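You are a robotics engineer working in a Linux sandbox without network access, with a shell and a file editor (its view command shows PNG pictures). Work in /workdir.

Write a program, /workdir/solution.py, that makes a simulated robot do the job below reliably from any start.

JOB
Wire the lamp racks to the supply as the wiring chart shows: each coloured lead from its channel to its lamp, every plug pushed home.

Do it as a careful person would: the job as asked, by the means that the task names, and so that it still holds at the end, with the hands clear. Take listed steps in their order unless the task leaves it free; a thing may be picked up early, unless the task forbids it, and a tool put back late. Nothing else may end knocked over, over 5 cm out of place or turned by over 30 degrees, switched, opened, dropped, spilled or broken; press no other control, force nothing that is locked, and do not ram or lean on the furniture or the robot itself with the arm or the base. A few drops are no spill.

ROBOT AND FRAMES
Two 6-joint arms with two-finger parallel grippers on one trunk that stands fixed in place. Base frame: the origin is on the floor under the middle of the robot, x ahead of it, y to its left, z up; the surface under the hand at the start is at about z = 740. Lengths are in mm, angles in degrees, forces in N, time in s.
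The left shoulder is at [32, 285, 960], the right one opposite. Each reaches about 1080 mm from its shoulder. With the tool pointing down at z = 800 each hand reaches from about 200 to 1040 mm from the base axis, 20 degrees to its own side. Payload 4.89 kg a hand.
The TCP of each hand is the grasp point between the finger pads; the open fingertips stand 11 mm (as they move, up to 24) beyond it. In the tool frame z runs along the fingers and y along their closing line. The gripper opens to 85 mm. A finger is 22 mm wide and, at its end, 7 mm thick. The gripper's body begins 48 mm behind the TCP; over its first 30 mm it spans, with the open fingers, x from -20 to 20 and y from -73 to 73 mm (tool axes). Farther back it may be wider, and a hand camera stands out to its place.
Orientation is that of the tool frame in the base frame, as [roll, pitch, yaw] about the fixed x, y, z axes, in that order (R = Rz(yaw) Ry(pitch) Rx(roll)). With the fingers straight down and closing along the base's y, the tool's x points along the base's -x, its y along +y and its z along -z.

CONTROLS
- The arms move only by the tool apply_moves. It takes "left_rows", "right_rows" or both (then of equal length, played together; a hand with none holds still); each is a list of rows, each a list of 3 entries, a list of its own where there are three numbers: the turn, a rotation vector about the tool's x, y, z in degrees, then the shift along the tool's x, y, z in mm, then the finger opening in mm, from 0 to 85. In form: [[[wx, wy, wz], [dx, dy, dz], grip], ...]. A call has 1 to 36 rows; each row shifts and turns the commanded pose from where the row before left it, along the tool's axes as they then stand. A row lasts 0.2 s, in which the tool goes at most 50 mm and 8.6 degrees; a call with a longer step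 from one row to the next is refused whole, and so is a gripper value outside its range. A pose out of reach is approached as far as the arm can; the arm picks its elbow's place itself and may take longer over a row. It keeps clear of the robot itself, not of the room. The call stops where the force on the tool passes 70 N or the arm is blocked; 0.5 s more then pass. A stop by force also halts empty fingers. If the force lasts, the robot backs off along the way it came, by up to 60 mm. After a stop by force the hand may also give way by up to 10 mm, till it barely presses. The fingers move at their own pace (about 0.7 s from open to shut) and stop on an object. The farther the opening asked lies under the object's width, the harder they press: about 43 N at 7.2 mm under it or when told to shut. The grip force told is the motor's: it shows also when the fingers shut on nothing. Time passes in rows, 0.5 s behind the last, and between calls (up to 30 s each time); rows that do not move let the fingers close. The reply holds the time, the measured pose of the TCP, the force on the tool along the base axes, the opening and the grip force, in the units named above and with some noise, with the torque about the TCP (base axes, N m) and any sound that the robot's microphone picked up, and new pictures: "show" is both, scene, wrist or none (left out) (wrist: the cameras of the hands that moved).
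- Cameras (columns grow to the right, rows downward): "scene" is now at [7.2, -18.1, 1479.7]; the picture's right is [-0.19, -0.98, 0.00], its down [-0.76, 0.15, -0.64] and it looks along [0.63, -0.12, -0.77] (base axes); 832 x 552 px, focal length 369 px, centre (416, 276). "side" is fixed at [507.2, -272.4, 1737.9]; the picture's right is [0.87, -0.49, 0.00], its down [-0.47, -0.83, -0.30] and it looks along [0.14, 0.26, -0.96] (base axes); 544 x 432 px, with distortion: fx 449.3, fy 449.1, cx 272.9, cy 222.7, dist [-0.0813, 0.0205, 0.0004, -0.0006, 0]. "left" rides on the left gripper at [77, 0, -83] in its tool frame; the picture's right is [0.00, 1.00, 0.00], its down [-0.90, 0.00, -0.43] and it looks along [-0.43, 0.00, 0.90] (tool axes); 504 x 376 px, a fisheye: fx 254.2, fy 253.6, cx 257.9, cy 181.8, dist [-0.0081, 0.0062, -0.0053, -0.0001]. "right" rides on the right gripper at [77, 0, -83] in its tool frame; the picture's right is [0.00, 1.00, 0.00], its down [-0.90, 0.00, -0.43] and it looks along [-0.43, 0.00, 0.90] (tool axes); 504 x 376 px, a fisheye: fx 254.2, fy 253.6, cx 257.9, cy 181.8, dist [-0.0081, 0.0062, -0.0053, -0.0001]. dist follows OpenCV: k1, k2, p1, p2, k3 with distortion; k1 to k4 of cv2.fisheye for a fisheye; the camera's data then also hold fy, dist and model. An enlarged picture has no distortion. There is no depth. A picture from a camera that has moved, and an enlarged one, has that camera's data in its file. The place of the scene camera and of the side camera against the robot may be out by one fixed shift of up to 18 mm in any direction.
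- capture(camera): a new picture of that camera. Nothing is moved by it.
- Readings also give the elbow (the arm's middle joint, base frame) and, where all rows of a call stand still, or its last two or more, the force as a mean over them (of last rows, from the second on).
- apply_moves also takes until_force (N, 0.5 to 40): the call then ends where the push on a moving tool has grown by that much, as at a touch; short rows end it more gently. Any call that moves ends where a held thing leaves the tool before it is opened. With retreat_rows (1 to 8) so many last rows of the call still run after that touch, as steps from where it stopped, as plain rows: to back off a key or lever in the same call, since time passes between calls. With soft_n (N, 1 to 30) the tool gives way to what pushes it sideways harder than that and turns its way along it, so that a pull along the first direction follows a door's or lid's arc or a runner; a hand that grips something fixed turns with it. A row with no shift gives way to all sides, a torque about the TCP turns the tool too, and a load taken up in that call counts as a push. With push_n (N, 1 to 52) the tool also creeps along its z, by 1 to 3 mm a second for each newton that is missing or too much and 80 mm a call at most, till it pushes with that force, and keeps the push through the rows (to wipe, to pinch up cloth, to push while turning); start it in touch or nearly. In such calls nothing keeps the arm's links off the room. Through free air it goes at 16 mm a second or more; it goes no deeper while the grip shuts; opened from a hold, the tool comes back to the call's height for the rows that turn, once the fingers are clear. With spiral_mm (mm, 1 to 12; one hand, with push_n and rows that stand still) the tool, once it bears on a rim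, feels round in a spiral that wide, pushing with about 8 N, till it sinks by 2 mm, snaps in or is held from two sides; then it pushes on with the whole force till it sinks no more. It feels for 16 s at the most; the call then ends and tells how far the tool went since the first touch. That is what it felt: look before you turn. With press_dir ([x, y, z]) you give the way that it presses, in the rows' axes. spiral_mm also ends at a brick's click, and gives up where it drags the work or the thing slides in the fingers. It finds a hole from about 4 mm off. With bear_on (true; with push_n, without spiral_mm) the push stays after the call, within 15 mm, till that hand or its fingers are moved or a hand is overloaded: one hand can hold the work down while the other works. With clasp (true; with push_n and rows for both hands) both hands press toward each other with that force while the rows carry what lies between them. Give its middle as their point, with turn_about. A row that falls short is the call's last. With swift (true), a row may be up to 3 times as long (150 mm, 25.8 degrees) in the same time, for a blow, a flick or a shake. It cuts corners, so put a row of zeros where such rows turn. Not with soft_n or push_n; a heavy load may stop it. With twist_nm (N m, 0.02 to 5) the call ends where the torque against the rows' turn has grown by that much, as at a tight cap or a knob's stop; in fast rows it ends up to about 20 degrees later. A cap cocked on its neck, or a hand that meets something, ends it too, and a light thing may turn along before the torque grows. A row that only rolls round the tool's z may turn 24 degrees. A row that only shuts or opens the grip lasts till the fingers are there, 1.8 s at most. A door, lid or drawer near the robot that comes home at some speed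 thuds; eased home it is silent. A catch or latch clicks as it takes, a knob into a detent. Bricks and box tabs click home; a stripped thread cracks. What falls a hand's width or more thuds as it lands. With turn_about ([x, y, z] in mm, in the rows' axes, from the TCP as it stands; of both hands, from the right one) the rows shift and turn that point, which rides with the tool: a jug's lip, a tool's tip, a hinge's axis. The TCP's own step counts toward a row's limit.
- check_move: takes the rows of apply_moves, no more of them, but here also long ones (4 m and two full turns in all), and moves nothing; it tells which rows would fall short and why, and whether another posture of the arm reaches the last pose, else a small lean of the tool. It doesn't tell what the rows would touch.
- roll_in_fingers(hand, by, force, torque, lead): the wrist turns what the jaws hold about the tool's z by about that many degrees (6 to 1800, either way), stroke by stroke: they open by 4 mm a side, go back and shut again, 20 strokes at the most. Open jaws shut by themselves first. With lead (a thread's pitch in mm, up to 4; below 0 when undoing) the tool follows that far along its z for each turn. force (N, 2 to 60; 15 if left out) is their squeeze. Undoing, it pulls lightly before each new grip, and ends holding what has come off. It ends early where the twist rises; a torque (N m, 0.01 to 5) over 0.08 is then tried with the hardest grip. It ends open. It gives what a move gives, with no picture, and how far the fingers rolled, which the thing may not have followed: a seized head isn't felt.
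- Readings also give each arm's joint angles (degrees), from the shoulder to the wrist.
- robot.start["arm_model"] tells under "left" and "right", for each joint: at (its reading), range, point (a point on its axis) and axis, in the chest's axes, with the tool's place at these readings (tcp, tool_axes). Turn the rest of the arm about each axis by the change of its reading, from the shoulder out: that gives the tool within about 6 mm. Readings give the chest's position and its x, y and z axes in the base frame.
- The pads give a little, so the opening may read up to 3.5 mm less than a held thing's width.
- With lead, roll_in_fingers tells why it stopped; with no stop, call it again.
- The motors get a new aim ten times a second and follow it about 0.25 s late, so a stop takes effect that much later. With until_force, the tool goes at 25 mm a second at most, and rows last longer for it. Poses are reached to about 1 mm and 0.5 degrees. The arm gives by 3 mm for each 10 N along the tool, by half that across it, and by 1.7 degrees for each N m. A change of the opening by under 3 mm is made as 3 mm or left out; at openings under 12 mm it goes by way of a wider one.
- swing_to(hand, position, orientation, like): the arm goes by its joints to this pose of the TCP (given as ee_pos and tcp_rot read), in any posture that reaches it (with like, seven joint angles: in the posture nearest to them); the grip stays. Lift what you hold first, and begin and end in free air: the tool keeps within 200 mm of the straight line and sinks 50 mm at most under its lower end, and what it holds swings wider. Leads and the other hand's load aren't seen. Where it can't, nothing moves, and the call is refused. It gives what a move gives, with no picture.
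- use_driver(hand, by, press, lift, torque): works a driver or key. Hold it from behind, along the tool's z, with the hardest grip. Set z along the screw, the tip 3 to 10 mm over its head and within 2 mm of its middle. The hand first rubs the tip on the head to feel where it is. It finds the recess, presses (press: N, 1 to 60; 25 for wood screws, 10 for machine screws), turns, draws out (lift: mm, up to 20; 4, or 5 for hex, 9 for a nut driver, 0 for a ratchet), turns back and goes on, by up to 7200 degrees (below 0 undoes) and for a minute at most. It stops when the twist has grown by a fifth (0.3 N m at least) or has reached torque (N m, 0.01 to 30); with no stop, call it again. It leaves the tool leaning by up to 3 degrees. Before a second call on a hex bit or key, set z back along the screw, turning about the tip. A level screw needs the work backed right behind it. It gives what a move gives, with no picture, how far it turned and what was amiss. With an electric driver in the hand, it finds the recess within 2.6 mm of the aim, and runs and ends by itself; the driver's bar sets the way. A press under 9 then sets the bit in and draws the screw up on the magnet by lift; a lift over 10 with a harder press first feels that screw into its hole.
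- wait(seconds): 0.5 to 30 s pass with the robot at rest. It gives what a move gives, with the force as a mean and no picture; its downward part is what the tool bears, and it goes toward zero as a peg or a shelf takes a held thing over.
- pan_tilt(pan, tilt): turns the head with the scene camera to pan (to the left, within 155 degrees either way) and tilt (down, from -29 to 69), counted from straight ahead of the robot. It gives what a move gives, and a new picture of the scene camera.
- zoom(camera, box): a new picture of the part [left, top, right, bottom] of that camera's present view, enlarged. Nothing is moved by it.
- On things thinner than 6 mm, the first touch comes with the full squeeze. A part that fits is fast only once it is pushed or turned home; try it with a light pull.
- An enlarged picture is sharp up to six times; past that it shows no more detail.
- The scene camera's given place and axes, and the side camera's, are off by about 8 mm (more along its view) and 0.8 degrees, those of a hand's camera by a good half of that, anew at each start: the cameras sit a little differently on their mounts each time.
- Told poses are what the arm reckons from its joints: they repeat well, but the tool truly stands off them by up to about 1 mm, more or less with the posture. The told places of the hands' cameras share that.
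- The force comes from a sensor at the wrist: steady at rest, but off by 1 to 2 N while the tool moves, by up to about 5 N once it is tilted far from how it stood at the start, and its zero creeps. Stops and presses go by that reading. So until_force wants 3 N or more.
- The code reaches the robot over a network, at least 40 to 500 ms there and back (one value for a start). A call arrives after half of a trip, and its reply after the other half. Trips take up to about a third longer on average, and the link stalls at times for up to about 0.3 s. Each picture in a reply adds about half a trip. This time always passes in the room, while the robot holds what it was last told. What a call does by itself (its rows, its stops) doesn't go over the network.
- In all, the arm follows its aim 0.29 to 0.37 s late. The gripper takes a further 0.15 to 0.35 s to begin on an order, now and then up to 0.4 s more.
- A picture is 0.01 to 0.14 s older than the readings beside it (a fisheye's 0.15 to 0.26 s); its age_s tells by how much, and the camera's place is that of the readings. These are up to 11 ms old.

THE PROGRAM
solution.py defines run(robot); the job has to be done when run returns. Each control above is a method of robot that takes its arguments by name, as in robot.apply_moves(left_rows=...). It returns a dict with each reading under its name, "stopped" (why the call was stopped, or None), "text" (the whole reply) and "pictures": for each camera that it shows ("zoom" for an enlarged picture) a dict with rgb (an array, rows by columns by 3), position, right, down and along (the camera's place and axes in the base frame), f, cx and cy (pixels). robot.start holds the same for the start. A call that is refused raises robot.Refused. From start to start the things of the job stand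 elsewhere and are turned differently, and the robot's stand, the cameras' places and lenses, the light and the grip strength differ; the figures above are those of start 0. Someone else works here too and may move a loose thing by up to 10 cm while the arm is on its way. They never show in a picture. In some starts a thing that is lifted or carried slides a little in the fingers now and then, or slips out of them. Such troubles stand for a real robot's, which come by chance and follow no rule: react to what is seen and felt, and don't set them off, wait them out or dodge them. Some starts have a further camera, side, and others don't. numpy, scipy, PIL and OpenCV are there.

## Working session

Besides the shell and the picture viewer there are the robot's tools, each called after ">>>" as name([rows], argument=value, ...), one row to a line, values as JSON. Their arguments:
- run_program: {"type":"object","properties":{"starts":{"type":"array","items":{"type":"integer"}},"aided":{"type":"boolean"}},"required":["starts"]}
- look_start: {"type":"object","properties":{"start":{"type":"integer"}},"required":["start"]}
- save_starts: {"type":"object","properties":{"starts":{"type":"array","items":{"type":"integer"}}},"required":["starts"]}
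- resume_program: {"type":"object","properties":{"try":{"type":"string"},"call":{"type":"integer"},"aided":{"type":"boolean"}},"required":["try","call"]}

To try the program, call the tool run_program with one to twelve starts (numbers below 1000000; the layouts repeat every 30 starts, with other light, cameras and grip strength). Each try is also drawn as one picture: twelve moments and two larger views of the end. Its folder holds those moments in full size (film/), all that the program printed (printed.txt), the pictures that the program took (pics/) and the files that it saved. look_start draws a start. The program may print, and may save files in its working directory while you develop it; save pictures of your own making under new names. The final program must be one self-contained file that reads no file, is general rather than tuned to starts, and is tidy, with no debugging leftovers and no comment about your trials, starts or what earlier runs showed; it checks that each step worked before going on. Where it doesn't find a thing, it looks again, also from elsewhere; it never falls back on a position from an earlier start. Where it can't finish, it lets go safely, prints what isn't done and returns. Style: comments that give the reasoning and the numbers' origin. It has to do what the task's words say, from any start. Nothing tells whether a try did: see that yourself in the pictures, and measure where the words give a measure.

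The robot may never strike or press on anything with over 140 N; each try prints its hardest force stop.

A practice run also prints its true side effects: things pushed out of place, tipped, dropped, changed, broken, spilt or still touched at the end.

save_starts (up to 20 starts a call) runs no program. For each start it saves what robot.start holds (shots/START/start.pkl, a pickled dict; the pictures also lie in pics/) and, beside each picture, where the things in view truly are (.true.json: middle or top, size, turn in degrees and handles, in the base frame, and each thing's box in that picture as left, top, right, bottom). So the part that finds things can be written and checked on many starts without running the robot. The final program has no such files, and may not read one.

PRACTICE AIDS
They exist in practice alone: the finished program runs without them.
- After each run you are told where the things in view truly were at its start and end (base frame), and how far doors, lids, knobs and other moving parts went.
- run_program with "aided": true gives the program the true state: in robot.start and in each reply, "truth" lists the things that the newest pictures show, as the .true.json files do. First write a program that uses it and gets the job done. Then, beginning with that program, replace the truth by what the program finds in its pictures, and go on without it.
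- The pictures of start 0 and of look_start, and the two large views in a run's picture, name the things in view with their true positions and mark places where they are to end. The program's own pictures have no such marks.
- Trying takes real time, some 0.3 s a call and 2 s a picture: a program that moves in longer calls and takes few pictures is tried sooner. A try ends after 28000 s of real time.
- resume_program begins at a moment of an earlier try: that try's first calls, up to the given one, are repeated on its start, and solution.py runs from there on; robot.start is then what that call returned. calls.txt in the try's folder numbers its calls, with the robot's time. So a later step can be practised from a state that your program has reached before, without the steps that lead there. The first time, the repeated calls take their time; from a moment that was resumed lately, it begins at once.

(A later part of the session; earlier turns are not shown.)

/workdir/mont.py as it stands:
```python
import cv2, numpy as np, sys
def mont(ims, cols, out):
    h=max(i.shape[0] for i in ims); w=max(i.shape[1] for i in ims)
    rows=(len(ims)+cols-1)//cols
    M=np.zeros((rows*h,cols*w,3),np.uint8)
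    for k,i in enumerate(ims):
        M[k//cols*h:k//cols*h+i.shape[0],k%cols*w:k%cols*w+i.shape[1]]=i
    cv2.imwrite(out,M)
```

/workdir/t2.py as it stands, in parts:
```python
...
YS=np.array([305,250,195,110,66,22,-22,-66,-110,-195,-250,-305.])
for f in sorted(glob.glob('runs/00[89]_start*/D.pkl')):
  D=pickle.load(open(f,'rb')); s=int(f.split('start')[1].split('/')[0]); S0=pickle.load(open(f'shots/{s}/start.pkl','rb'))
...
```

```bash
mkdir -p /workdir/src; cd /workdir/src; cat > a_head.py <<'E'
"""Wire the lamp racks to the supply as the wiring chart shows.

The head camera finds the row of sockets and reads the chart. Each hand then
calibrates its own camera on the sockets' rings. Plug after plug is picked off
the table, measured in the fingers, lined up with its hole by sight and pushed
until it snaps home. A plug that lies hemmed in is first laid in a free place.

Lengths are in mm, angles in degrees, forces in N. The "bench frame" has its
origin on the table under the middle of the supply's front: x goes into the
front, y to the left along it, z up.
"""
import cv2
import numpy as np
from scipy.optimize import least_squares, linear_sum_assignment
from scipy.spatial.transform import Rotation

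TABLE_Z = 740.0            # given with the job; every grasp feels for it anew

# The apparatus, measured in calibrated close-ups of the hand cameras.
SOCKET_Y = {"A": 305, "B": 250, "C": 195,
            "1": 110, "2": 66, "3": 22, "4": -22, "5": -66, "6": -110,
            "D": -195, "E": -250, "F": -305}
SOCKET_Z = 47.7
RING_R, HOLE_R = 9.0, 3.75
BOX_TOP = 105.0            # the supply is 92 high, the lamps reach a little higher
BOX_END = 345.0            # the racks' outer ends
TABLE_DEPTH = 330.0        # from the fronts to the table's near edge

# A plug along its axis, from the middle of its round body.
BODY_R, BODY_HALF = 6.5, 14.0
PIN_TIP = 24.0
BOOT_END, BOOT_R = -24.0, (4.15, 2.75)
COLOURS = ("red", "yellow", "blue", "green", "white", "black")

UP = np.array([0.0, 0.0, 1.0])
AHEAD = np.array([1.0, 0.0, 0.0])


# ---------------------------------------------------------------- geometry

def turn_z(angle):
    return Rotation.from_euler("z", angle, degrees=True).as_matrix()


def heading(angle):
    return np.array([np.cos(np.radians(angle)), np.sin(np.radians(angle)), 0.0])


def wrap(angle):
    return (angle + 180.0) % 360.0 - 180.0


def unit(v):
    return v / np.linalg.norm(v, axis=-1, keepdims=True)


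def tool_axes(yaw, lean):
    """Fingers down and leaning ahead by `lean`, the camera on the trailing side."""
    pitch = Rotation.from_euler("y", -lean, degrees=True).as_matrix()
    return turn_z(yaw) @ pitch @ np.diag([-1.0, 1.0, -1.0])


def tool_point(point, position, axes):
    return (np.asarray(point, float) - position) @ axes


class View:
    """A picture with its camera's place and axes (columns: right, down, along)."""

    def __init__(self, picture, position=None, axes=None):
        self.picture = picture
        self.rgb = np.ascontiguousarray(picture["rgb"])
        if position is None:
            position = picture["position"]
            axes = np.array([picture["right"], picture["down"], picture["along"]]).T
        self.position, self.axes = np.asarray(position, float), np.asarray(axes, float)
        self.focal = np.array([picture["f"], picture.get("fy", picture["f"])], float)
        self.centre = np.array([picture["cx"], picture["cy"]], float)
        self.size = np.array(self.rgb.shape[1::-1], float)

    def seen_from(self, position, axes):
        """The same picture, described in the frame with this origin and these axes."""
        return View(self.picture, (self.position - position) @ axes, axes.T @ self.axes)

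    def project(self, points):
        q = (np.asarray(points, float) - self.position) @ self.axes
        if self.picture.get("model") == "fisheye":
            # The lens' further terms move a point by under 2 px, and this
            # model only serves to choose what to enlarge.
            r = np.maximum(np.hypot(q[..., 0], q[..., 1]), 1e-9)
            scale = np.arctan2(r, q[..., 2]) / r
        else:
            scale = 1.0 / np.maximum(q[..., 2], 1e-6)
        return self.centre + self.focal * q[..., :2] * scale[..., None]

    def hit(self, pixels, axis, value):
        """Where the rays through these pixels meet the plane point[axis] = value."""
        xy = (np.asarray(pixels, float) - self.centre) / self.focal
        rays = np.concatenate([xy, np.ones_like(xy[..., :1])], -1) @ self.axes.T
        reach = (value - self.position[axis]) / rays[..., axis]
        return self.position + rays * reach[..., None]

    def holds(self, pixels, margin=1):
        return np.all((pixels >= margin) & (pixels <= self.size - 1 - margin), axis=-1)

    def box(self, points):
        """The zoom box that takes in these points."""
        uv = self.project(points).reshape(-1, 2)
        low = np.clip(uv.min(0), 0, self.size - 40)
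        high = np.clip(uv.max(0), low + 40, self.size)
        return [int(low[0]), int(low[1]), int(high[0]), int(high[1])]


def sample(image, pixels):
    """Bilinear look-up at an array of (column, row) pairs."""
    grid = np.asarray(pixels, np.float32)
    flat = grid.reshape(-1, 2)
    padded = np.zeros((-(-len(flat) // 1000) * 1000, 2), np.float32)
    padded[:len(flat)] = flat
    values = cv2.remap(image, padded.reshape(-1, 1000, 2), None, cv2.INTER_LINEAR,
                       borderMode=cv2.BORDER_REPLICATE)
    values = values.reshape((-1,) + image.shape[2:])[:len(flat)]
    return values.reshape(grid.shape[:-1] + image.shape[2:])


def grid_of(*axes):
    return np.stack(np.meshgrid(*axes, indexing="ij"), -1).astype(float)


def corners(x, y, z):
    return grid_of(np.atleast_1d(x), np.atleast_1d(y), np.atleast_1d(z)).reshape(-1, 3)


def socket_point(name):
    return np.array([0.0, SOCKET_Y[name], SOCKET_Z])


E
cat > b_station.py <<'E'
# ------------------------------------------------------- sockets and chart

def find_rings(view):
    """Middles of the light rings that have a dark hole in their centre."""
    grey = cv2.GaussianBlur(cv2.cvtColor(view.rgb, cv2.COLOR_RGB2GRAY), (0, 0), 0.7)
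    found = []
    for level in range(40, 240, 10):
        contours, tree = cv2.findContours((grey > level).astype(np.uint8),
                                          cv2.RETR_CCOMP, cv2.CHAIN_APPROX_NONE)
        for hole, links in zip(contours, [] if tree is None else tree[0]):
            if links[3] < 0 or len(hole) < 8 or not 22 < len(contours[links[3]]) < 600:
                continue
            rim = contours[links[3]]
            middle, (a, b), angle = cv2.fitEllipse(rim)
            hole_middle, (hole_a, hole_b), _ = cv2.fitEllipse(hole)
            # The hole is 0.42 of the ring across; letters fail this or are not round.
            if (not min(a, b) > 0.3 * max(a, b) or not 0.09 < hole_a * hole_b / (a * b) < 0.34
                    or np.hypot(*np.subtract(middle, hole_middle)) > 0.08 * max(a, b)):
                continue
            along = (rim[:, 0] - middle) @ turn_z(angle)[:2, :2] / [a / 2, b / 2]
            if np.abs(np.hypot(*along.T) - 1).max() * min(a, b) / 2 < 1.0:
                found.append(middle)
    # A true ring shows at several grey levels.
    found, rings = np.reshape(found, (-1, 2)), []
    while len(found):
        same = np.hypot(*(found - found[0]).T) < 4
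        if same.sum() >= 2:
            rings.append(np.median(found[same], 0))
        found = found[~same]
    return np.reshape(rings, (-1, 2))


def fit_socket_row(points):
    """Origin and yaw of the row of sockets among ring positions, or None."""
    pattern = np.array(list(SOCKET_Y.values()), float)
    best = (0, None)
    for first in points:
        for second in points:
            span = first[:2] - second[:2]
            length = np.hypot(*span)
            if span[1] < 0.7 * length or length < 200:
                continue
            # The head camera's height error scales the row by up to 5 %.
            scales = length / (pattern[:, None] - pattern + 1e-9)
            for i, j in zip(*np.nonzero(np.abs(scales - 1) < 0.06)):
                step = span / (pattern[i] - pattern[j])
                row = first[:2] + (pattern - pattern[i])[:, None] * step
                count = (np.linalg.norm(row[:, None] - points[:, :2], axis=2).min(1) < 5).sum()
                if count > best[0]:
                    best = (count, (row.mean(0), step))
    # No shifted copy of the pattern matches more than 7 of its 12 sockets.
    if best[0] < 8:
        return None
    middle, step = best[1]
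    return middle, np.degrees(np.arctan2(-step[0], step[1])), np.hypot(*step)


def name_rings(view, reach):
    """Pair the rings in a bench-frame view with sockets, the row being within `reach`."""
    pixels = find_rings(view)
    points = view.hit(pixels, 2, SOCKET_Z)
    names = list(SOCKET_Y)
    sockets = np.array([socket_point(name) for name in names])
    best, best_score = {}, 0
    for shift in (points[:, None] - sockets).reshape(-1, 3):
        if np.linalg.norm(shift) < reach:
            apart = np.linalg.norm(points[:, None] - shift - sockets, axis=2)
            pairs = {names[j]: pixels[i] for i, j in zip(*np.nonzero(apart < 6))}
            score = len(pairs) - np.linalg.norm(shift) / (2 * reach)
            if score > best_score:
                best, best_score = pairs, score
    return best


def find_hole(view, guess, reach=5.0):
    """The hole near `guess` on the front's plane, and how well it matches (0 to 1).

    Only the inner part of the ring is matched: the fingers hide the rest.
    """
    step, radius = 0.15, 5.8
    n, m = int((reach + radius) / step), int(radius / step)
    offsets = grid_of(np.arange(-n, n + 1), np.arange(-n, n + 1)) * step
    plane = guess + np.concatenate([np.zeros_like(offsets[..., :1]), offsets], -1)
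    grey = cv2.cvtColor(view.rgb, cv2.COLOR_RGB2GRAY).astype(np.float32)
    patch = sample(grey, view.project(plane))
    r = np.linalg.norm(offsets[n - m:n + m + 1, n - m:n + m + 1], axis=-1)
    ring = np.clip((r - HOLE_R) / 0.6 + 0.5, 0, 1).astype(np.float32)
    match = cv2.matchTemplate(patch, ring, cv2.TM_CCOEFF_NORMED,
                              mask=(r < radius).astype(np.float32))
    match = np.nan_to_num(match, nan=0.0, posinf=0.0, neginf=0.0)
    i, j = np.unravel_index(np.argmax(match), match.shape)
    return plane[i + m, j + m], float(match[i, j])


# The shapes of the chart's bold, narrow type, each scaled to fill 7 x 11 cells.
GLYPHS = {
@@GLYPHS@@
}


def read_glyphs(cuts, names):
    """Name six cut-out glyphs, each name once; None if one fits badly."""
    def vector(cells):
        cells = cv2.GaussianBlur(np.float32(cells), (0, 0), 0.5).ravel()
        return unit(cells - cells.mean())

    shapes = [vector([[c == "#" for c in row] for row in GLYPHS[name].split()]) for name in names]
    seen = [vector(cv2.resize(np.float32(cut), (7, 11), interpolation=cv2.INTER_AREA))
            for cut in cuts]
    likeness = np.array(seen) @ np.array(shapes).T
    rows, columns = linear_sum_assignment(-likeness)
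    return [names[c] for c in columns] if likeness[rows, columns].min() > 0.6 else None


def chart_plane(y, z):
    """The chart leans back behind the supply; this is near enough to square it up."""
    return np.stack([150.0 + 0.3 * z, y, z], -1)


def chart_rows(view):
    """Cut the chart into rows of (icon's colour against the paper, digit, letter)."""
    z, y = np.meshgrid(np.arange(430, 20, -0.5), np.arange(280, -280, -0.5), indexing="ij")
    flat = sample(view.rgb, view.project(chart_plane(y, z))).astype(np.float32)
    paper = cv2.morphologyEx(cv2.blur(flat, (5, 5)), cv2.MORPH_CLOSE, np.ones((71, 71)))
    tint = flat / np.maximum(paper, 1)
    _, labels, stats, middles = cv2.connectedComponentsWithStats(np.uint8(tint.min(2) < 0.66))
    left, top, width, height, area = stats.T
    # An icon is a dumbbell nine times as long as high that fills half its box.
    icons = ((width > 200) & (width > 6 * height) & (width < 13 * height)
             & (area > 0.4 * width * height) & (area < 0.75 * width * height))
    if icons.sum() < 3:
        return []
    start, length, thick = (np.median(a[icons]) for a in (left, width, height))
    # Digits and letters stand next to the icons and are 1.5 times as high.
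    tall = (height > 1.15 * thick) & (height < 1.9 * thick) & (width < height)
    across = (middles[:, 0] - start) / length
    digits = np.nonzero(tall & (across > -0.27) & (across < -0.05))[0]
    letters = np.nonzero(tall & (across > 1.05) & (across < 1.3))[0]

    def cut(i):
        return labels[top[i]:top[i] + height[i], left[i]:left[i] + width[i]] == i

    rows = []
    for digit in digits:
        level = top[digit] + height[digit] / 2
        for letter in letters:
            other = top[letter] + height[letter] / 2
            if abs(other - level) < 0.7 * thick:
                blocks = [[start + 0.08 * length, 0.83 * level + 0.17 * other],
                          [start + 0.92 * length, 0.17 * level + 0.83 * other]]
                colour = sample(cv2.blur(tint, (7, 7)), blocks).mean(0)
                rows.append((colour, cut(digit), cut(letter)))
    return rows


# The icons' inks against the paper, in the order of COLOURS.
INKS = np.array([[0.9, 0.27, 0.25], [1.0, 0.92, 0.25], [0.27, 0.47, 0.9],
                 [0.32, 0.72, 0.4], [1.0, 1.0, 1.0], [0.22, 0.22, 0.24]])


def read_chart(view):
    """{colour: (channel, lamp)} from a bench-frame view of the chart, or None."""
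    rows = chart_rows(view)
    if len(rows) != len(COLOURS):
        return None
    tints, digits, letters = zip(*rows)
    apart = np.linalg.norm(np.array(tints)[:, None] - INKS, axis=2)
    order, colours = linear_sum_assignment(apart)
    channels, lamps = read_glyphs(digits, "123456"), read_glyphs(letters, "ABCDEF")
    if channels is None or lamps is None or apart[order, colours].max() > 0.45:
        return None
    return {COLOURS[c]: pair for c, pair in zip(colours, zip(channels, lamps))}


E
cd ..; cat > t3.py <<'E'
import pickle,glob
src=open('src/a_head.py').read()+open('src/b_station.py').read().replace('@@GLYPHS@@','')
exec(src)
np.set_printoptions(precision=2,suppress=True,linewidth=160)
acc={}
for f in sorted(glob.glob('runs/00[89]_start*/D.pkl')):
    D=pickle.load(open(f,'rb'))
    vs=[View(D[k]) for k in('half0','half1')]
    P=np.concatenate([v.hit(find_rings(v),2,TABLE_Z+SOCKET_Z) for v in vs])
    m,yaw,sc=fit_socket_row(P); cam=vs[0].position[:2]; m2=cam+(m-cam)/sc
    v=View(D['chart']).seen_from(np.r_[m,740],turn_z(yaw))
    rows=chart_rows(v); print(f[9:-6],len(P),m,m2,round(yaw,1),len(rows),np.array([r[0] for r in rows]).ravel())
    if len(rows)==6:
        for r,d,l in zip(rows,'123456','ACBDFE'):
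            for n,c in((d,r[1]),(l,r[2])): acc.setdefault(n,[]).append(cv2.resize(np.float32(c),(7,11),interpolation=cv2.INTER_AREA))
out=[]
for n in '123456ABCDEF':
    g=np.mean(acc[n],0)>0.5
    out.append(f'    "{n}": "'+' '.join(''.join('#' if x else '.' for x in r) for r in g)+'",')
print('\n'.join(out)); open('glyphs.txt','w').write('\n'.join(out))
E
python3 t3.py
```

```text
start15 14 [610.2  -85.45] [613.87 -85.98] -0.9 6 [0.84 0.28 0.26 0.97 0.85 0.23 0.25 0.43 0.8  0.3  0.64 0.37 0.96 0.96 0.96 0.24 0.24 0.25]
start4 14 [850.61  46.18] [841.    45.65] -1.5 6 [1.   0.38 0.34 1.   1.   0.35 0.35 0.56 0.98 0.4  0.81 0.46 1.   1.   1.   0.31 0.31 0.32]
start19 16 [873.24 -41.91] [885.06 -42.49] -1.1 6 [0.87 0.29 0.27 0.99 0.87 0.25 0.27 0.45 0.83 0.32 0.67 0.38 0.99 0.99 0.98 0.25 0.26 0.27]
start20 15 [799.42  16.97] [791.13  16.79] -0.4 6 [0.96 0.31 0.28 1.   0.9  0.26 0.31 0.46 0.83 0.36 0.68 0.38 1.   1.   0.98 0.29 0.26 0.27]
start22 15 [840.87 -22.83] [823.12 -22.34] -0.2 6 [0.88 0.3  0.28 0.98 0.87 0.27 0.28 0.45 0.83 0.33 0.67 0.38 0.99 0.99 0.98 0.26 0.26 0.27]
start24 15 [846.95 -15.46] [832.64 -15.19] 0.3 6 [0.87 0.29 0.27 0.99 0.88 0.26 0.27 0.45 0.83 0.32 0.66 0.38 0.99 0.99 0.98 0.26 0.26 0.27]
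start29 15 [912.44 -80.71] [885.79 -78.31] 0.1 6 [0.87 0.3  0.28 0.98 0.87 0.25 0.27 0.45 0.84 0.32 0.66 0.38 1.   0.99 0.99 0.25 0.26 0.27]
start3 15 [811.24 -79.89] [782.02 -76.95] 0.5 6 [0.95 0.29 0.27 1.   0.87 0.24 0.29 0.45 0.83 0.34 0.66 0.38 1.   0.99 0.98 0.27 0.26 0.26]
start7 14 [ 894.99 -119.49] [ 884.28 -118.03] -0.7 6 [0.87 0.29 0.27 0.99 0.87 0.24 0.28 0.45 0.83 0.32 0.66 0.38 0.98 0.98 0.97 0.25 0.25 0.27]
start8 15 [880.96 -22.94] [877.94 -22.86] -0.3 6 [0.85 0.29 0.27 0.97 0.85 0.23 0.25 0.43 0.8  0.3  0.64 0.37 0.97 0.97 0.97 0.24 0.25 0.26]
    "1": "...#### ####### ####### ..##### ..##### ..##### ..##### ..##### ..##### ..##### ..#####",
    "2": ".#####. ####### ###.### ###.### ....### ...###. ..###.. .###... .###... ####### #######",
    "3": ".#####. ####### ###.### ....### ...###. ...###. ....### ###.### ###.### ######. .#####.",
    "4": "..####. ..####. ..####. .#####. .##.##. .##.##. ###.##. ####### ####### ....##. ....##.",
    "5": "####### ####### ###.... ######. ####### .##.### ....### ###.### ###.### ####### .#####.",
    "6": ".#####. ####### ###.### ###.... ######. ####### ###.### ###.### ###.### ####### .#####.",
    "A": ".####.. .#####. .#####. ######. ###.##. ###.##. ###.##. ######. ####### ###.### ###..##",
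    "B": "######. ######. ###.##. ###.##. ######. ######. ###.### ###.### ###.### ####### ######.",
    "C": ".####.. ######. ###.### ###.### ###.... ###.... ###.### ###.### ###.### .###### ..####.",
    "D": "######. ####### ###.### ###.### ###.### ###.### ###.### ###.### ###.### ####### ######.",
    "E": "######. ######. ###.... ###.... ######. ######. ####... ####... ####... .###### .######",
    "F": "####### ####### ####... ####... ####### ####### ####... ####... ####... ####... .###...",
```

```bash
cd /workdir; python3 - <<'E'
g={}
for l in open('glyphs.txt'):
    n=l.split('"')[1]; g[n]=l.split('"')[3].split()
# tidy by hand: symmetric stems
g['E']="####### ####### ###.... ###.... ######. ######. ###.... ###.... ###.... ####### #######".split()
g['F']="####### ####### ####... ####... ####### ####### ####... ####... ####... ####... ####...".split()
g['A']=".#####. .#####. .#####. .#####. .##.##. .##.##. ###.### ####### ####### ###.### ###.###".split()
g['C']=".#####. ####### ###.### ###.### ###.... ###.... ###.### ###.### ###.### ####### .#####.".split()
g['B']="######. ####### ###.### ###.### ######. ######. ###.### ###.### ###.### ####### ######.".split()
art='\n'.join(' '.join(g[n][r] for n in '123456ABCDEF') for r in range(11))
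s=open('src/b_station.py').read()
s=s.replace('''GLYPHS = {
@@GLYPHS@@
}''','TYPE_SHEET = """\n'+art+'\n"""\nGLYPHS = {name: TYPE_SHEET.split()[i::12] for i, name in enumerate("123456ABCDEF")}')
s=s.replace('GLYPHS[name].split()','GLYPHS[name]')
open('src/b_station.py','w').write(s)
E
cat > src/c_leads.py <<'E'
# ------------------------------------------------------------ leads and plugs

def lead_shares(tint):
    """How much of each pixel is each lead (0 to 1), from its colour against the table's.

    Against the table, red is about (1.4, 0.4, 0.4), yellow (1.6, 1.3, 0.4), blue
    (0.4, 0.7, 1.4), green (0.4, 0.95, 0.5), white 1.45 and black 0.4 all through.
    The hue, which a shadow leaves alone, tells the first four apart.
    """
    r, g, b = np.moveaxis(tint, -1, 0)
    u, v = r - (g + b) / 2, (g - b) * 0.866
    hue = np.degrees(np.arctan2(v, u))
    chroma = np.hypot(u, v) / (np.maximum(np.maximum(r, g), b) + 0.15)
    shares = {}
    for colour, middle, half, full in (("red", 0, 27, 0.5), ("yellow", 50, 25, 0.5),
                                       ("blue", -140, 40, 0.42), ("green", 130, 40, 0.32)):
        shares[colour] = (np.clip((chroma - 0.1) / (full - 0.1), 0, 1)
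                          * (np.abs(wrap(hue - middle)) < half))
    grey = np.clip((0.22 - chroma) / 0.1, 0, 1)
    light = (r + g + b) / 3
    shares["white"] = np.clip((light - 1.08) / 0.2, 0, 1) * grey
    shares["black"] = np.clip((0.78 - light) / 0.25, 0, 1) * grey
    return {colour: np.float32(share) for colour, share in shares.items()}


class TableMap:
    """A bench-frame view laid out on the level of a lying plug's axis."""

    def __init__(self, view, x_range, y_range, step, hidden=None):
        self.view, self.step = view, step
        self.origin = np.array([x_range[0], y_range[0]], float)
        self.points = grid_of(np.arange(*x_range, step), np.arange(*y_range, step),
                              [BODY_R])[:, :, 0]
        pixels = view.project(self.points)
        x, y = self.points[..., 0], self.points[..., 1]
        self.seen = view.holds(pixels) & ((x < -3) | (np.abs(y) > BOX_END + 40))
        if hidden is not None:
            self.seen &= ~hidden(self.points)
        self.rgb = sample(view.rgb, pixels).astype(np.float32)
        self.shares = lead_shares(self.rgb / self.table_colour())
        for share in self.shares.values():
            share *= self.seen
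        self.taken = np.clip(sum(self.shares.values()), 0, 1)

    def table_colour(self):
        """The bare table's colour at each cell: a median over 60 mm, which leads don't fill."""
        on_table = self.seen & (self.points[..., 0] > 30 - TABLE_DEPTH)
        usual = np.median(self.rgb[on_table if on_table.any() else slice(None)].reshape(-1, 3), 0)
        light = (self.rgb / np.maximum(usual, 1)).mean(2)
        light[~self.seen] = 1.0
        shape = light.shape[::-1]
        coarse = cv2.resize(light, None, fx=self.step / 3, fy=self.step / 3,
                            interpolation=cv2.INTER_AREA)
        coarse = cv2.medianBlur(np.uint8(np.clip(coarse * 128, 80, 160)), 21)
        return np.maximum(usual, 1) * cv2.resize(np.float32(coarse), shape)[..., None] / 128

    def at(self, layer, points):
        cells = (np.asarray(points)[..., :2] - self.origin) / self.step
        return sample(np.asarray(layer, np.float32), cells[..., ::-1])

    def find_plugs(self, colour):
        """The lying plugs of this colour, the best match first."""
        own = self.shares[colour]
        covered = own + 0.6 * np.clip(self.taken - own, 0, 1)
        size = int(9 / self.step) | 1
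        solid = cv2.blur(own, (size, size))
        plugs = []
        for _ in range(12):
            cell = np.unravel_index(np.argmax(solid), solid.shape)
            if solid[cell] < 0.55:
                break
            point = self.points[cell]
            solid[np.linalg.norm(self.points - point, axis=-1) < 10] = 0
            plug = self.match_plug(colour, own, covered, point, 0.0, (9, 3.0), (180, 12))
            plug = self.match_plug(colour, own, covered, plug.point, plug.yaw, (3, 0.75), (10, 2))
            if plug.score > 0.6:
                plugs.append(plug)
        distinct = []
        for plug in sorted(plugs, key=lambda p: -p.score):
            if all(np.linalg.norm(plug.point - other.point) > 12.5
                   and not other.covers(plug.point) for other in distinct):
                distinct.append(plug)
        return distinct

    def match_plug(self, colour, own, covered, point, yaw, shifts, turns):
        """Search around a guess for the outline: body and tail filled, bare round about."""
        spread = np.arange(-shifts[0], shifts[0] + 0.01, shifts[1])
        places = point + corners(spread, spread, 0)
        yaws = yaw + np.arange(-turns[0], turns[0] + 0.01, turns[1])

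        def mean_of(layer, x, y):
            outline = np.array([corners(x, y, 0) @ turn_z(a).T for a in yaws])
            return self.at(layer, places[:, None, None] + outline).mean(-1)

        score = (0.3 * mean_of(own, np.linspace(-12, 12, 7), [-5, 0, 5])
                 + 0.45 * mean_of(covered, np.linspace(-12.5, 12.5, 7), [-5.2, 5.2])
                 + 0.25 * mean_of(covered, [-17, -20, -23, -27, -31, -35], 0)
                 - 0.5 * mean_of(own, np.linspace(-12, 12, 5), [-9, 9])
                 - 0.2 * mean_of(own, [18, 21, 28], [-4.5, 0, 4.5])
                 - 0.2 * mean_of(own, [-18, -22], [-6, 6]))
        i, j = np.unravel_index(np.argmax(score), score.shape)
        return Plug(colour, places[i], wrap(yaws[j]), 0.0, float(score[i, j]))

    def trace_cord(self, plug, length):
        """Points 5 mm apart along the plug's cord, each with its heading toward the plug."""
        own = self.shares[plug.colour]
        covered = own + 0.4 * np.clip(self.taken - own, 0, 1)
        point, yaw, path = plug.along(BOOT_END), plug.yaw, []
        bends = np.arange(-16, 17, 2.0)
        while 5 * len(path) < length:
            ways = np.array([heading(yaw + bend) for bend in bends])
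            probes = point - np.array([4, 8, 12, 16])[:, None, None] * ways
            fit = self.at(covered, probes).mean(0) - 0.004 * np.abs(bends)
            if fit.max() < 0.35:
                break
            yaw += bends[np.argmax(fit)]
            point = point - 5 * heading(yaw)
            path.append((point, yaw))
        return path


class Plug:
    """A plug's pose: its body's middle, its heading and how far its pin points up."""

    def __init__(self, colour, point, yaw, pitch=0.0, score=0.0):
        self.colour, self.point = colour, np.array(point, float)
        self.yaw, self.pitch, self.score = float(yaw), float(pitch), score

    @property
    def axis(self):
        pitch = np.radians(self.pitch)
        return heading(self.yaw) * np.cos(pitch) + UP * np.sin(pitch)

    def along(self, distance):
        return self.point + np.multiply.outer(distance, self.axis)

    def covers(self, point):
        x, y, _ = (point - self.point) @ turn_z(self.yaw)
        return abs(x) < 26 and abs(y) < 8

    def outline(self, eye):
        """Points on the edge of body and boot as seen from `eye`, and the ways outward."""
        axis, sight = self.axis, eye - self.point
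        side = unit(np.cross(axis, sight))
        near = np.cross(side, axis)
        points, outward = [], []
        for sign in (-1, 1):
            for s in np.linspace(-12, 12, 9):
                points.append(self.along(s) + sign * BODY_R * side + 0.4 * near)
            for share in np.linspace(0.45, 0.9, 4):
                s = -BODY_HALF + share * (BOOT_END + BODY_HALF)
                points.append(self.along(s) + sign * np.interp(share, (0, 1), BOOT_R) * side)
            outward += [sign * side] * 13
        # Of each end's rim, one half stands against the background. The rims
        # are rounded by about half a millimetre.
        for end, angles in ((1, (-55, -40, -25, -10, 10, 25, 40, 55)), (-1, (-68, -58, 58, 68))):
            half = near if end * ((eye - self.along(end * BODY_HALF)) @ axis) < 0 else -near
            for angle in np.radians(angles):
                spoke = np.cos(angle) * half + np.sin(angle) * side
                points.append(self.along(end * (BODY_HALF - 0.2)) + (BODY_R - 0.2) * spoke)
                outward.append(end * axis + np.sin(angle) * side * 0.5)
        return np.array(points), np.array(outward)


# The mix of red, green and blue that is high on each lead and low on whatever
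# is grey behind it. It is linear, so that a blurred edge stays in its place.
CONTRAST = {"red": (1, -0.5, -0.5), "yellow": (0.5, 0.5, -1), "blue": (-1, 0, 1),
            "green": (-0.7, 1.2, -0.5), "white": (0.3, 0.3, 0.3), "black": (-0.6, -0.6, -0.6)}


def fit_plug(views, guess, doubt, reaches=(4.0, 2.5, 1.2, 0.7)):
    """Fit a plug's outline to the edges in these views.

    `doubt` is how far x, y, z, yaw and pitch may be off the guess. The result's
    score is the share of the outline that met an edge.
    """
    layers = [cv2.GaussianBlur(view.rgb.astype(np.float32) @ np.float32(CONTRAST[guess.colour]),
                               (0, 0), 1.0) for view in views]
    start = np.r_[guess.point, guess.yaw, guess.pitch]
    pose = start

    def plug_at(p):
        return Plug(guess.colour, p[:3], p[3], p[4])

    for reach in reaches:
        edges = []
        for view, layer in zip(views, layers):
            points, outward = plug_at(pose).outline(view.position)
            pixels = view.project(points)
            normals = unit(view.project(points + 0.1 * outward) - pixels)
            scale = view.focal[0] / ((pose[:3] - view.position) @ view.axes[:, 2])
            offsets = np.arange(-reach, reach + 0.01, 0.05)
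            lines = pixels[:, None] + normals[:, None] * offsets[:, None] * scale
            half = normals[:, None] * max(1.2, 0.15 * scale)
            drop = sample(layer, lines - half) - sample(layer, lines + half)
            best = np.argmax(drop * (1 - 0.5 * (offsets / reach) ** 2), axis=1)
            strength = drop[np.arange(len(best)), best]
            # Under 4 grey levels a step is only the camera's grain.
            weight = np.clip((strength - 4) / 8, 0, 1) * view.holds(pixels, 3)
            edges.append((view, lines[np.arange(len(best)), best], normals / scale, weight))

        def misses(p):
            return [((view.project(plug_at(p).outline(view.position)[0]) - found) * normals).sum(1)
                    for view, found, normals, _ in edges]

        weights = np.concatenate([edge[3] for edge in edges])
        trust = weights
        for _ in range(4):
            miss = np.concatenate(misses(pose))
            slopes = np.array([np.concatenate(misses(pose + 0.05 * e)) - miss
                               for e in np.eye(5)]).T / 0.05
            # An edge counts as good to 0.3 mm; those far off the rest belong to other things.
            system = np.vstack([slopes * trust[:, None] / 0.3, np.diag(1 / np.array(doubt))])
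            wanted = np.r_[-miss * trust / 0.3, (start - pose) / doubt]
            change = np.linalg.lstsq(system, wanted, rcond=None)[0]
            pose, miss = pose + change, miss + slopes @ change
            trust = weights / np.sqrt(1 + (miss / (0.2 * reach)) ** 4)
    plug = plug_at(pose)
    plug.score = float(np.mean((np.abs(miss) < 0.4) & (weights > 0.3)))
    return plug


E
cat > t4.py <<'E'
import pickle,glob,time
from mont import mont
exec(''.join(open(f'src/{n}.py').read() for n in('a_head','b_station','c_leads')))
np.set_printoptions(precision=2,suppress=True,linewidth=160)
BGR=dict(red=(0,0,255),yellow=(0,255,255),blue=(255,80,0),green=(0,200,0),white=(255,255,255),black=(255,0,255))
ims=[]
for f in sorted(glob.glob('runs/00[89]_start*/D.pkl')):
    D=pickle.load(open(f,'rb'))
    vs=[View(D[k]) for k in('half0','half1')]
    P=np.concatenate([v.hit(find_rings(v),2,TABLE_Z+SOCKET_Z) for v in vs])
    m,yaw,sc=fit_socket_row(P); cam=vs[0].position[:2]; m2=cam+(m-cam)/sc
    v=View(D['chart']).seen_from(np.r_[m,740],turn_z(yaw)); rows=chart_rows(v)
    def vec(c): c=cv2.GaussianBlur(np.float32(c),(0,0),.5).ravel(); return unit(c-c.mean())
    mg=[]
    for k,names in((1,'123456'),(2,'ACBDFE')):
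        L=np.array([vec(cv2.resize(np.float32(r[k]),(7,11),interpolation=cv2.INTER_AREA)) for r in rows])@np.array([vec([[c=='#' for c in r] for r in GLYPHS[n]]) for n in names]).T
        d=np.diag(L); M=d[:,None]+d-L-L.T+np.eye(6)*9; mg+=[d.min(),M.min()]
    o=np.array([round((m2[0]-30)/50)*50+30,round((m2[1]-30)/50)*50+30,740.])
    line=f"{f[9:-6]} {''.join(a+b for a,b in read_chart(v).values())} {np.array(mg)}"
    for h,s in(('left',1),('right',-1)):
        t=time.time()
        v=View(D[h+'over']).seen_from(o,np.eye(3)); T=TableMap(v,(-340,0),(170*s-270,170*s+270),1.0)
        im=np.zeros(T.rgb.shape,np.float32)
        for c in COLOURS: im+=T.shares[c][...,None]*BGR[c]
        im=np.uint8(np.clip(im*.7+T.seen[...,None]*40,0,255))
        for c in COLOURS:
            ps=T.find_plugs(c); line+=f' {c[:3]}'+','.join(f'{p.score:.2f}'[1:] for p in ps) if ps else ''
            for p in ps:
                q=lambda P: tuple(int(x) for x in (P[:2]-T.origin)[::-1])
                cv2.arrowedLine(im,q(p.along(-14)),q(p.along(34)),(255,255,0),1)
                for pt,_ in T.trace_cord(p,120): cv2.circle(im,q(pt),1,(255,255,0),-1)
        ims.append(im[::-1,::-1]); line+=f' t{time.time()-t:.1f}|'
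    print(line)
mont(ims[:16],4,'v/a.png')
E
python3 t4.py
```

```text
start15 1A2C3B4D5F6E [0.9  0.99 0.74 0.41] red.98,.98,.60 yel.95,.94 blu.93,.83,.66 gre.71,.70,.62,.61 whi.00,.00 bla.62 t1.0| blu.98,.92,.60 gre.99,.98 whi.00,.00 bla.79,.78,.65,.61 t0.7|
start4 1A2C3B4D5F6E [0.86 0.93 0.84 0.47] red.98,.98 yel.96,.95 blu.99,.99 whi.00,.00 bla.62,.62,.62 t0.9| blu.98,.79 gre.98,.97 whi.99,.98 t0.6|
start19 1A2C3B4D5F6E [0.89 0.93 0.86 0.49] red.99,.99,.61 yel.98,.98,.62 blu.99,.99 whi.00,.78 bla.79,.75,.71,.69 t0.8| blu.63,.61 gre.99,.99 whi.00,.00 bla.86,.75,.65,.64,.63 t0.6|
start20 1A2C3B4D5F6E [0.92 1.04 0.81 0.48] red.99,.98,.69,.65 yel.97,.94 blu.99,.99 gre.70 whi.00,.76,.68,.64,.62 t1.0| red.99,.62 blu.99,.96 gre.95,.94 whi.99,.98,.77 bla.97,.96,.72,.61 t0.9|
start22 1A2C3B4D5F6E [0.88 0.97 0.86 0.41] red.99,.98 yel.95,.95 blu.00,.99 gre.68 whi.00,.00,.84,.68 t1.0| blu.98,.93 gre.96,.95 whi.99,.99 t0.9|
start24 1A2C3B4D5F6E [0.94 1.03 0.84 0.47] red.97,.97 yel.96,.95 blu.99,.99 whi.00,.00 bla.64,.62 t0.9| blu.94,.64 gre.95,.94 whi.00,.00 bla.90,.90,.72 t0.8|
start29 1A2C3B4D5F6E [0.9  1.02 0.86 0.49] red.99,.99 yel.98,.98 blu.00,.99 whi.98,.73,.64,.61 bla.66,.63 t0.9| blu.97,.88,.69 gre.96,.95 whi.00,.99,.73,.66 bla.88,.71 t0.8|
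start3 1A2C3B4D5F6E [0.91 0.99 0.84 0.39] red.99,.98 yel.98,.96,.64,.61 blu.99,.99 whi.00,.00,.66 bla.71,.63 t0.9| blu.87 gre.96,.95 whi.00,.00 bla.74,.63 t0.7|
start7 1A2C3B4D5F6E [0.92 0.95 0.76 0.4 ] red.97,.96 yel.96,.96,.62 blu.98,.98 whi.00,.00 bla.71,.63 t0.9| blu.98,.94,.68 gre.98,.97 whi.00,.00 bla.97,.95,.61 t0.7|
start8 1A2C3B4D5F6E [0.89 1.03 0.71 0.43] red.99,.98,.68 yel.96,.96,.63 blu.98,.94 whi.68,.63 bla.77,.67 t0.8| red.86 blu.94,.90 gre.96,.96 whi.00,.00 bla.97,.91,.75 t0.9|
```

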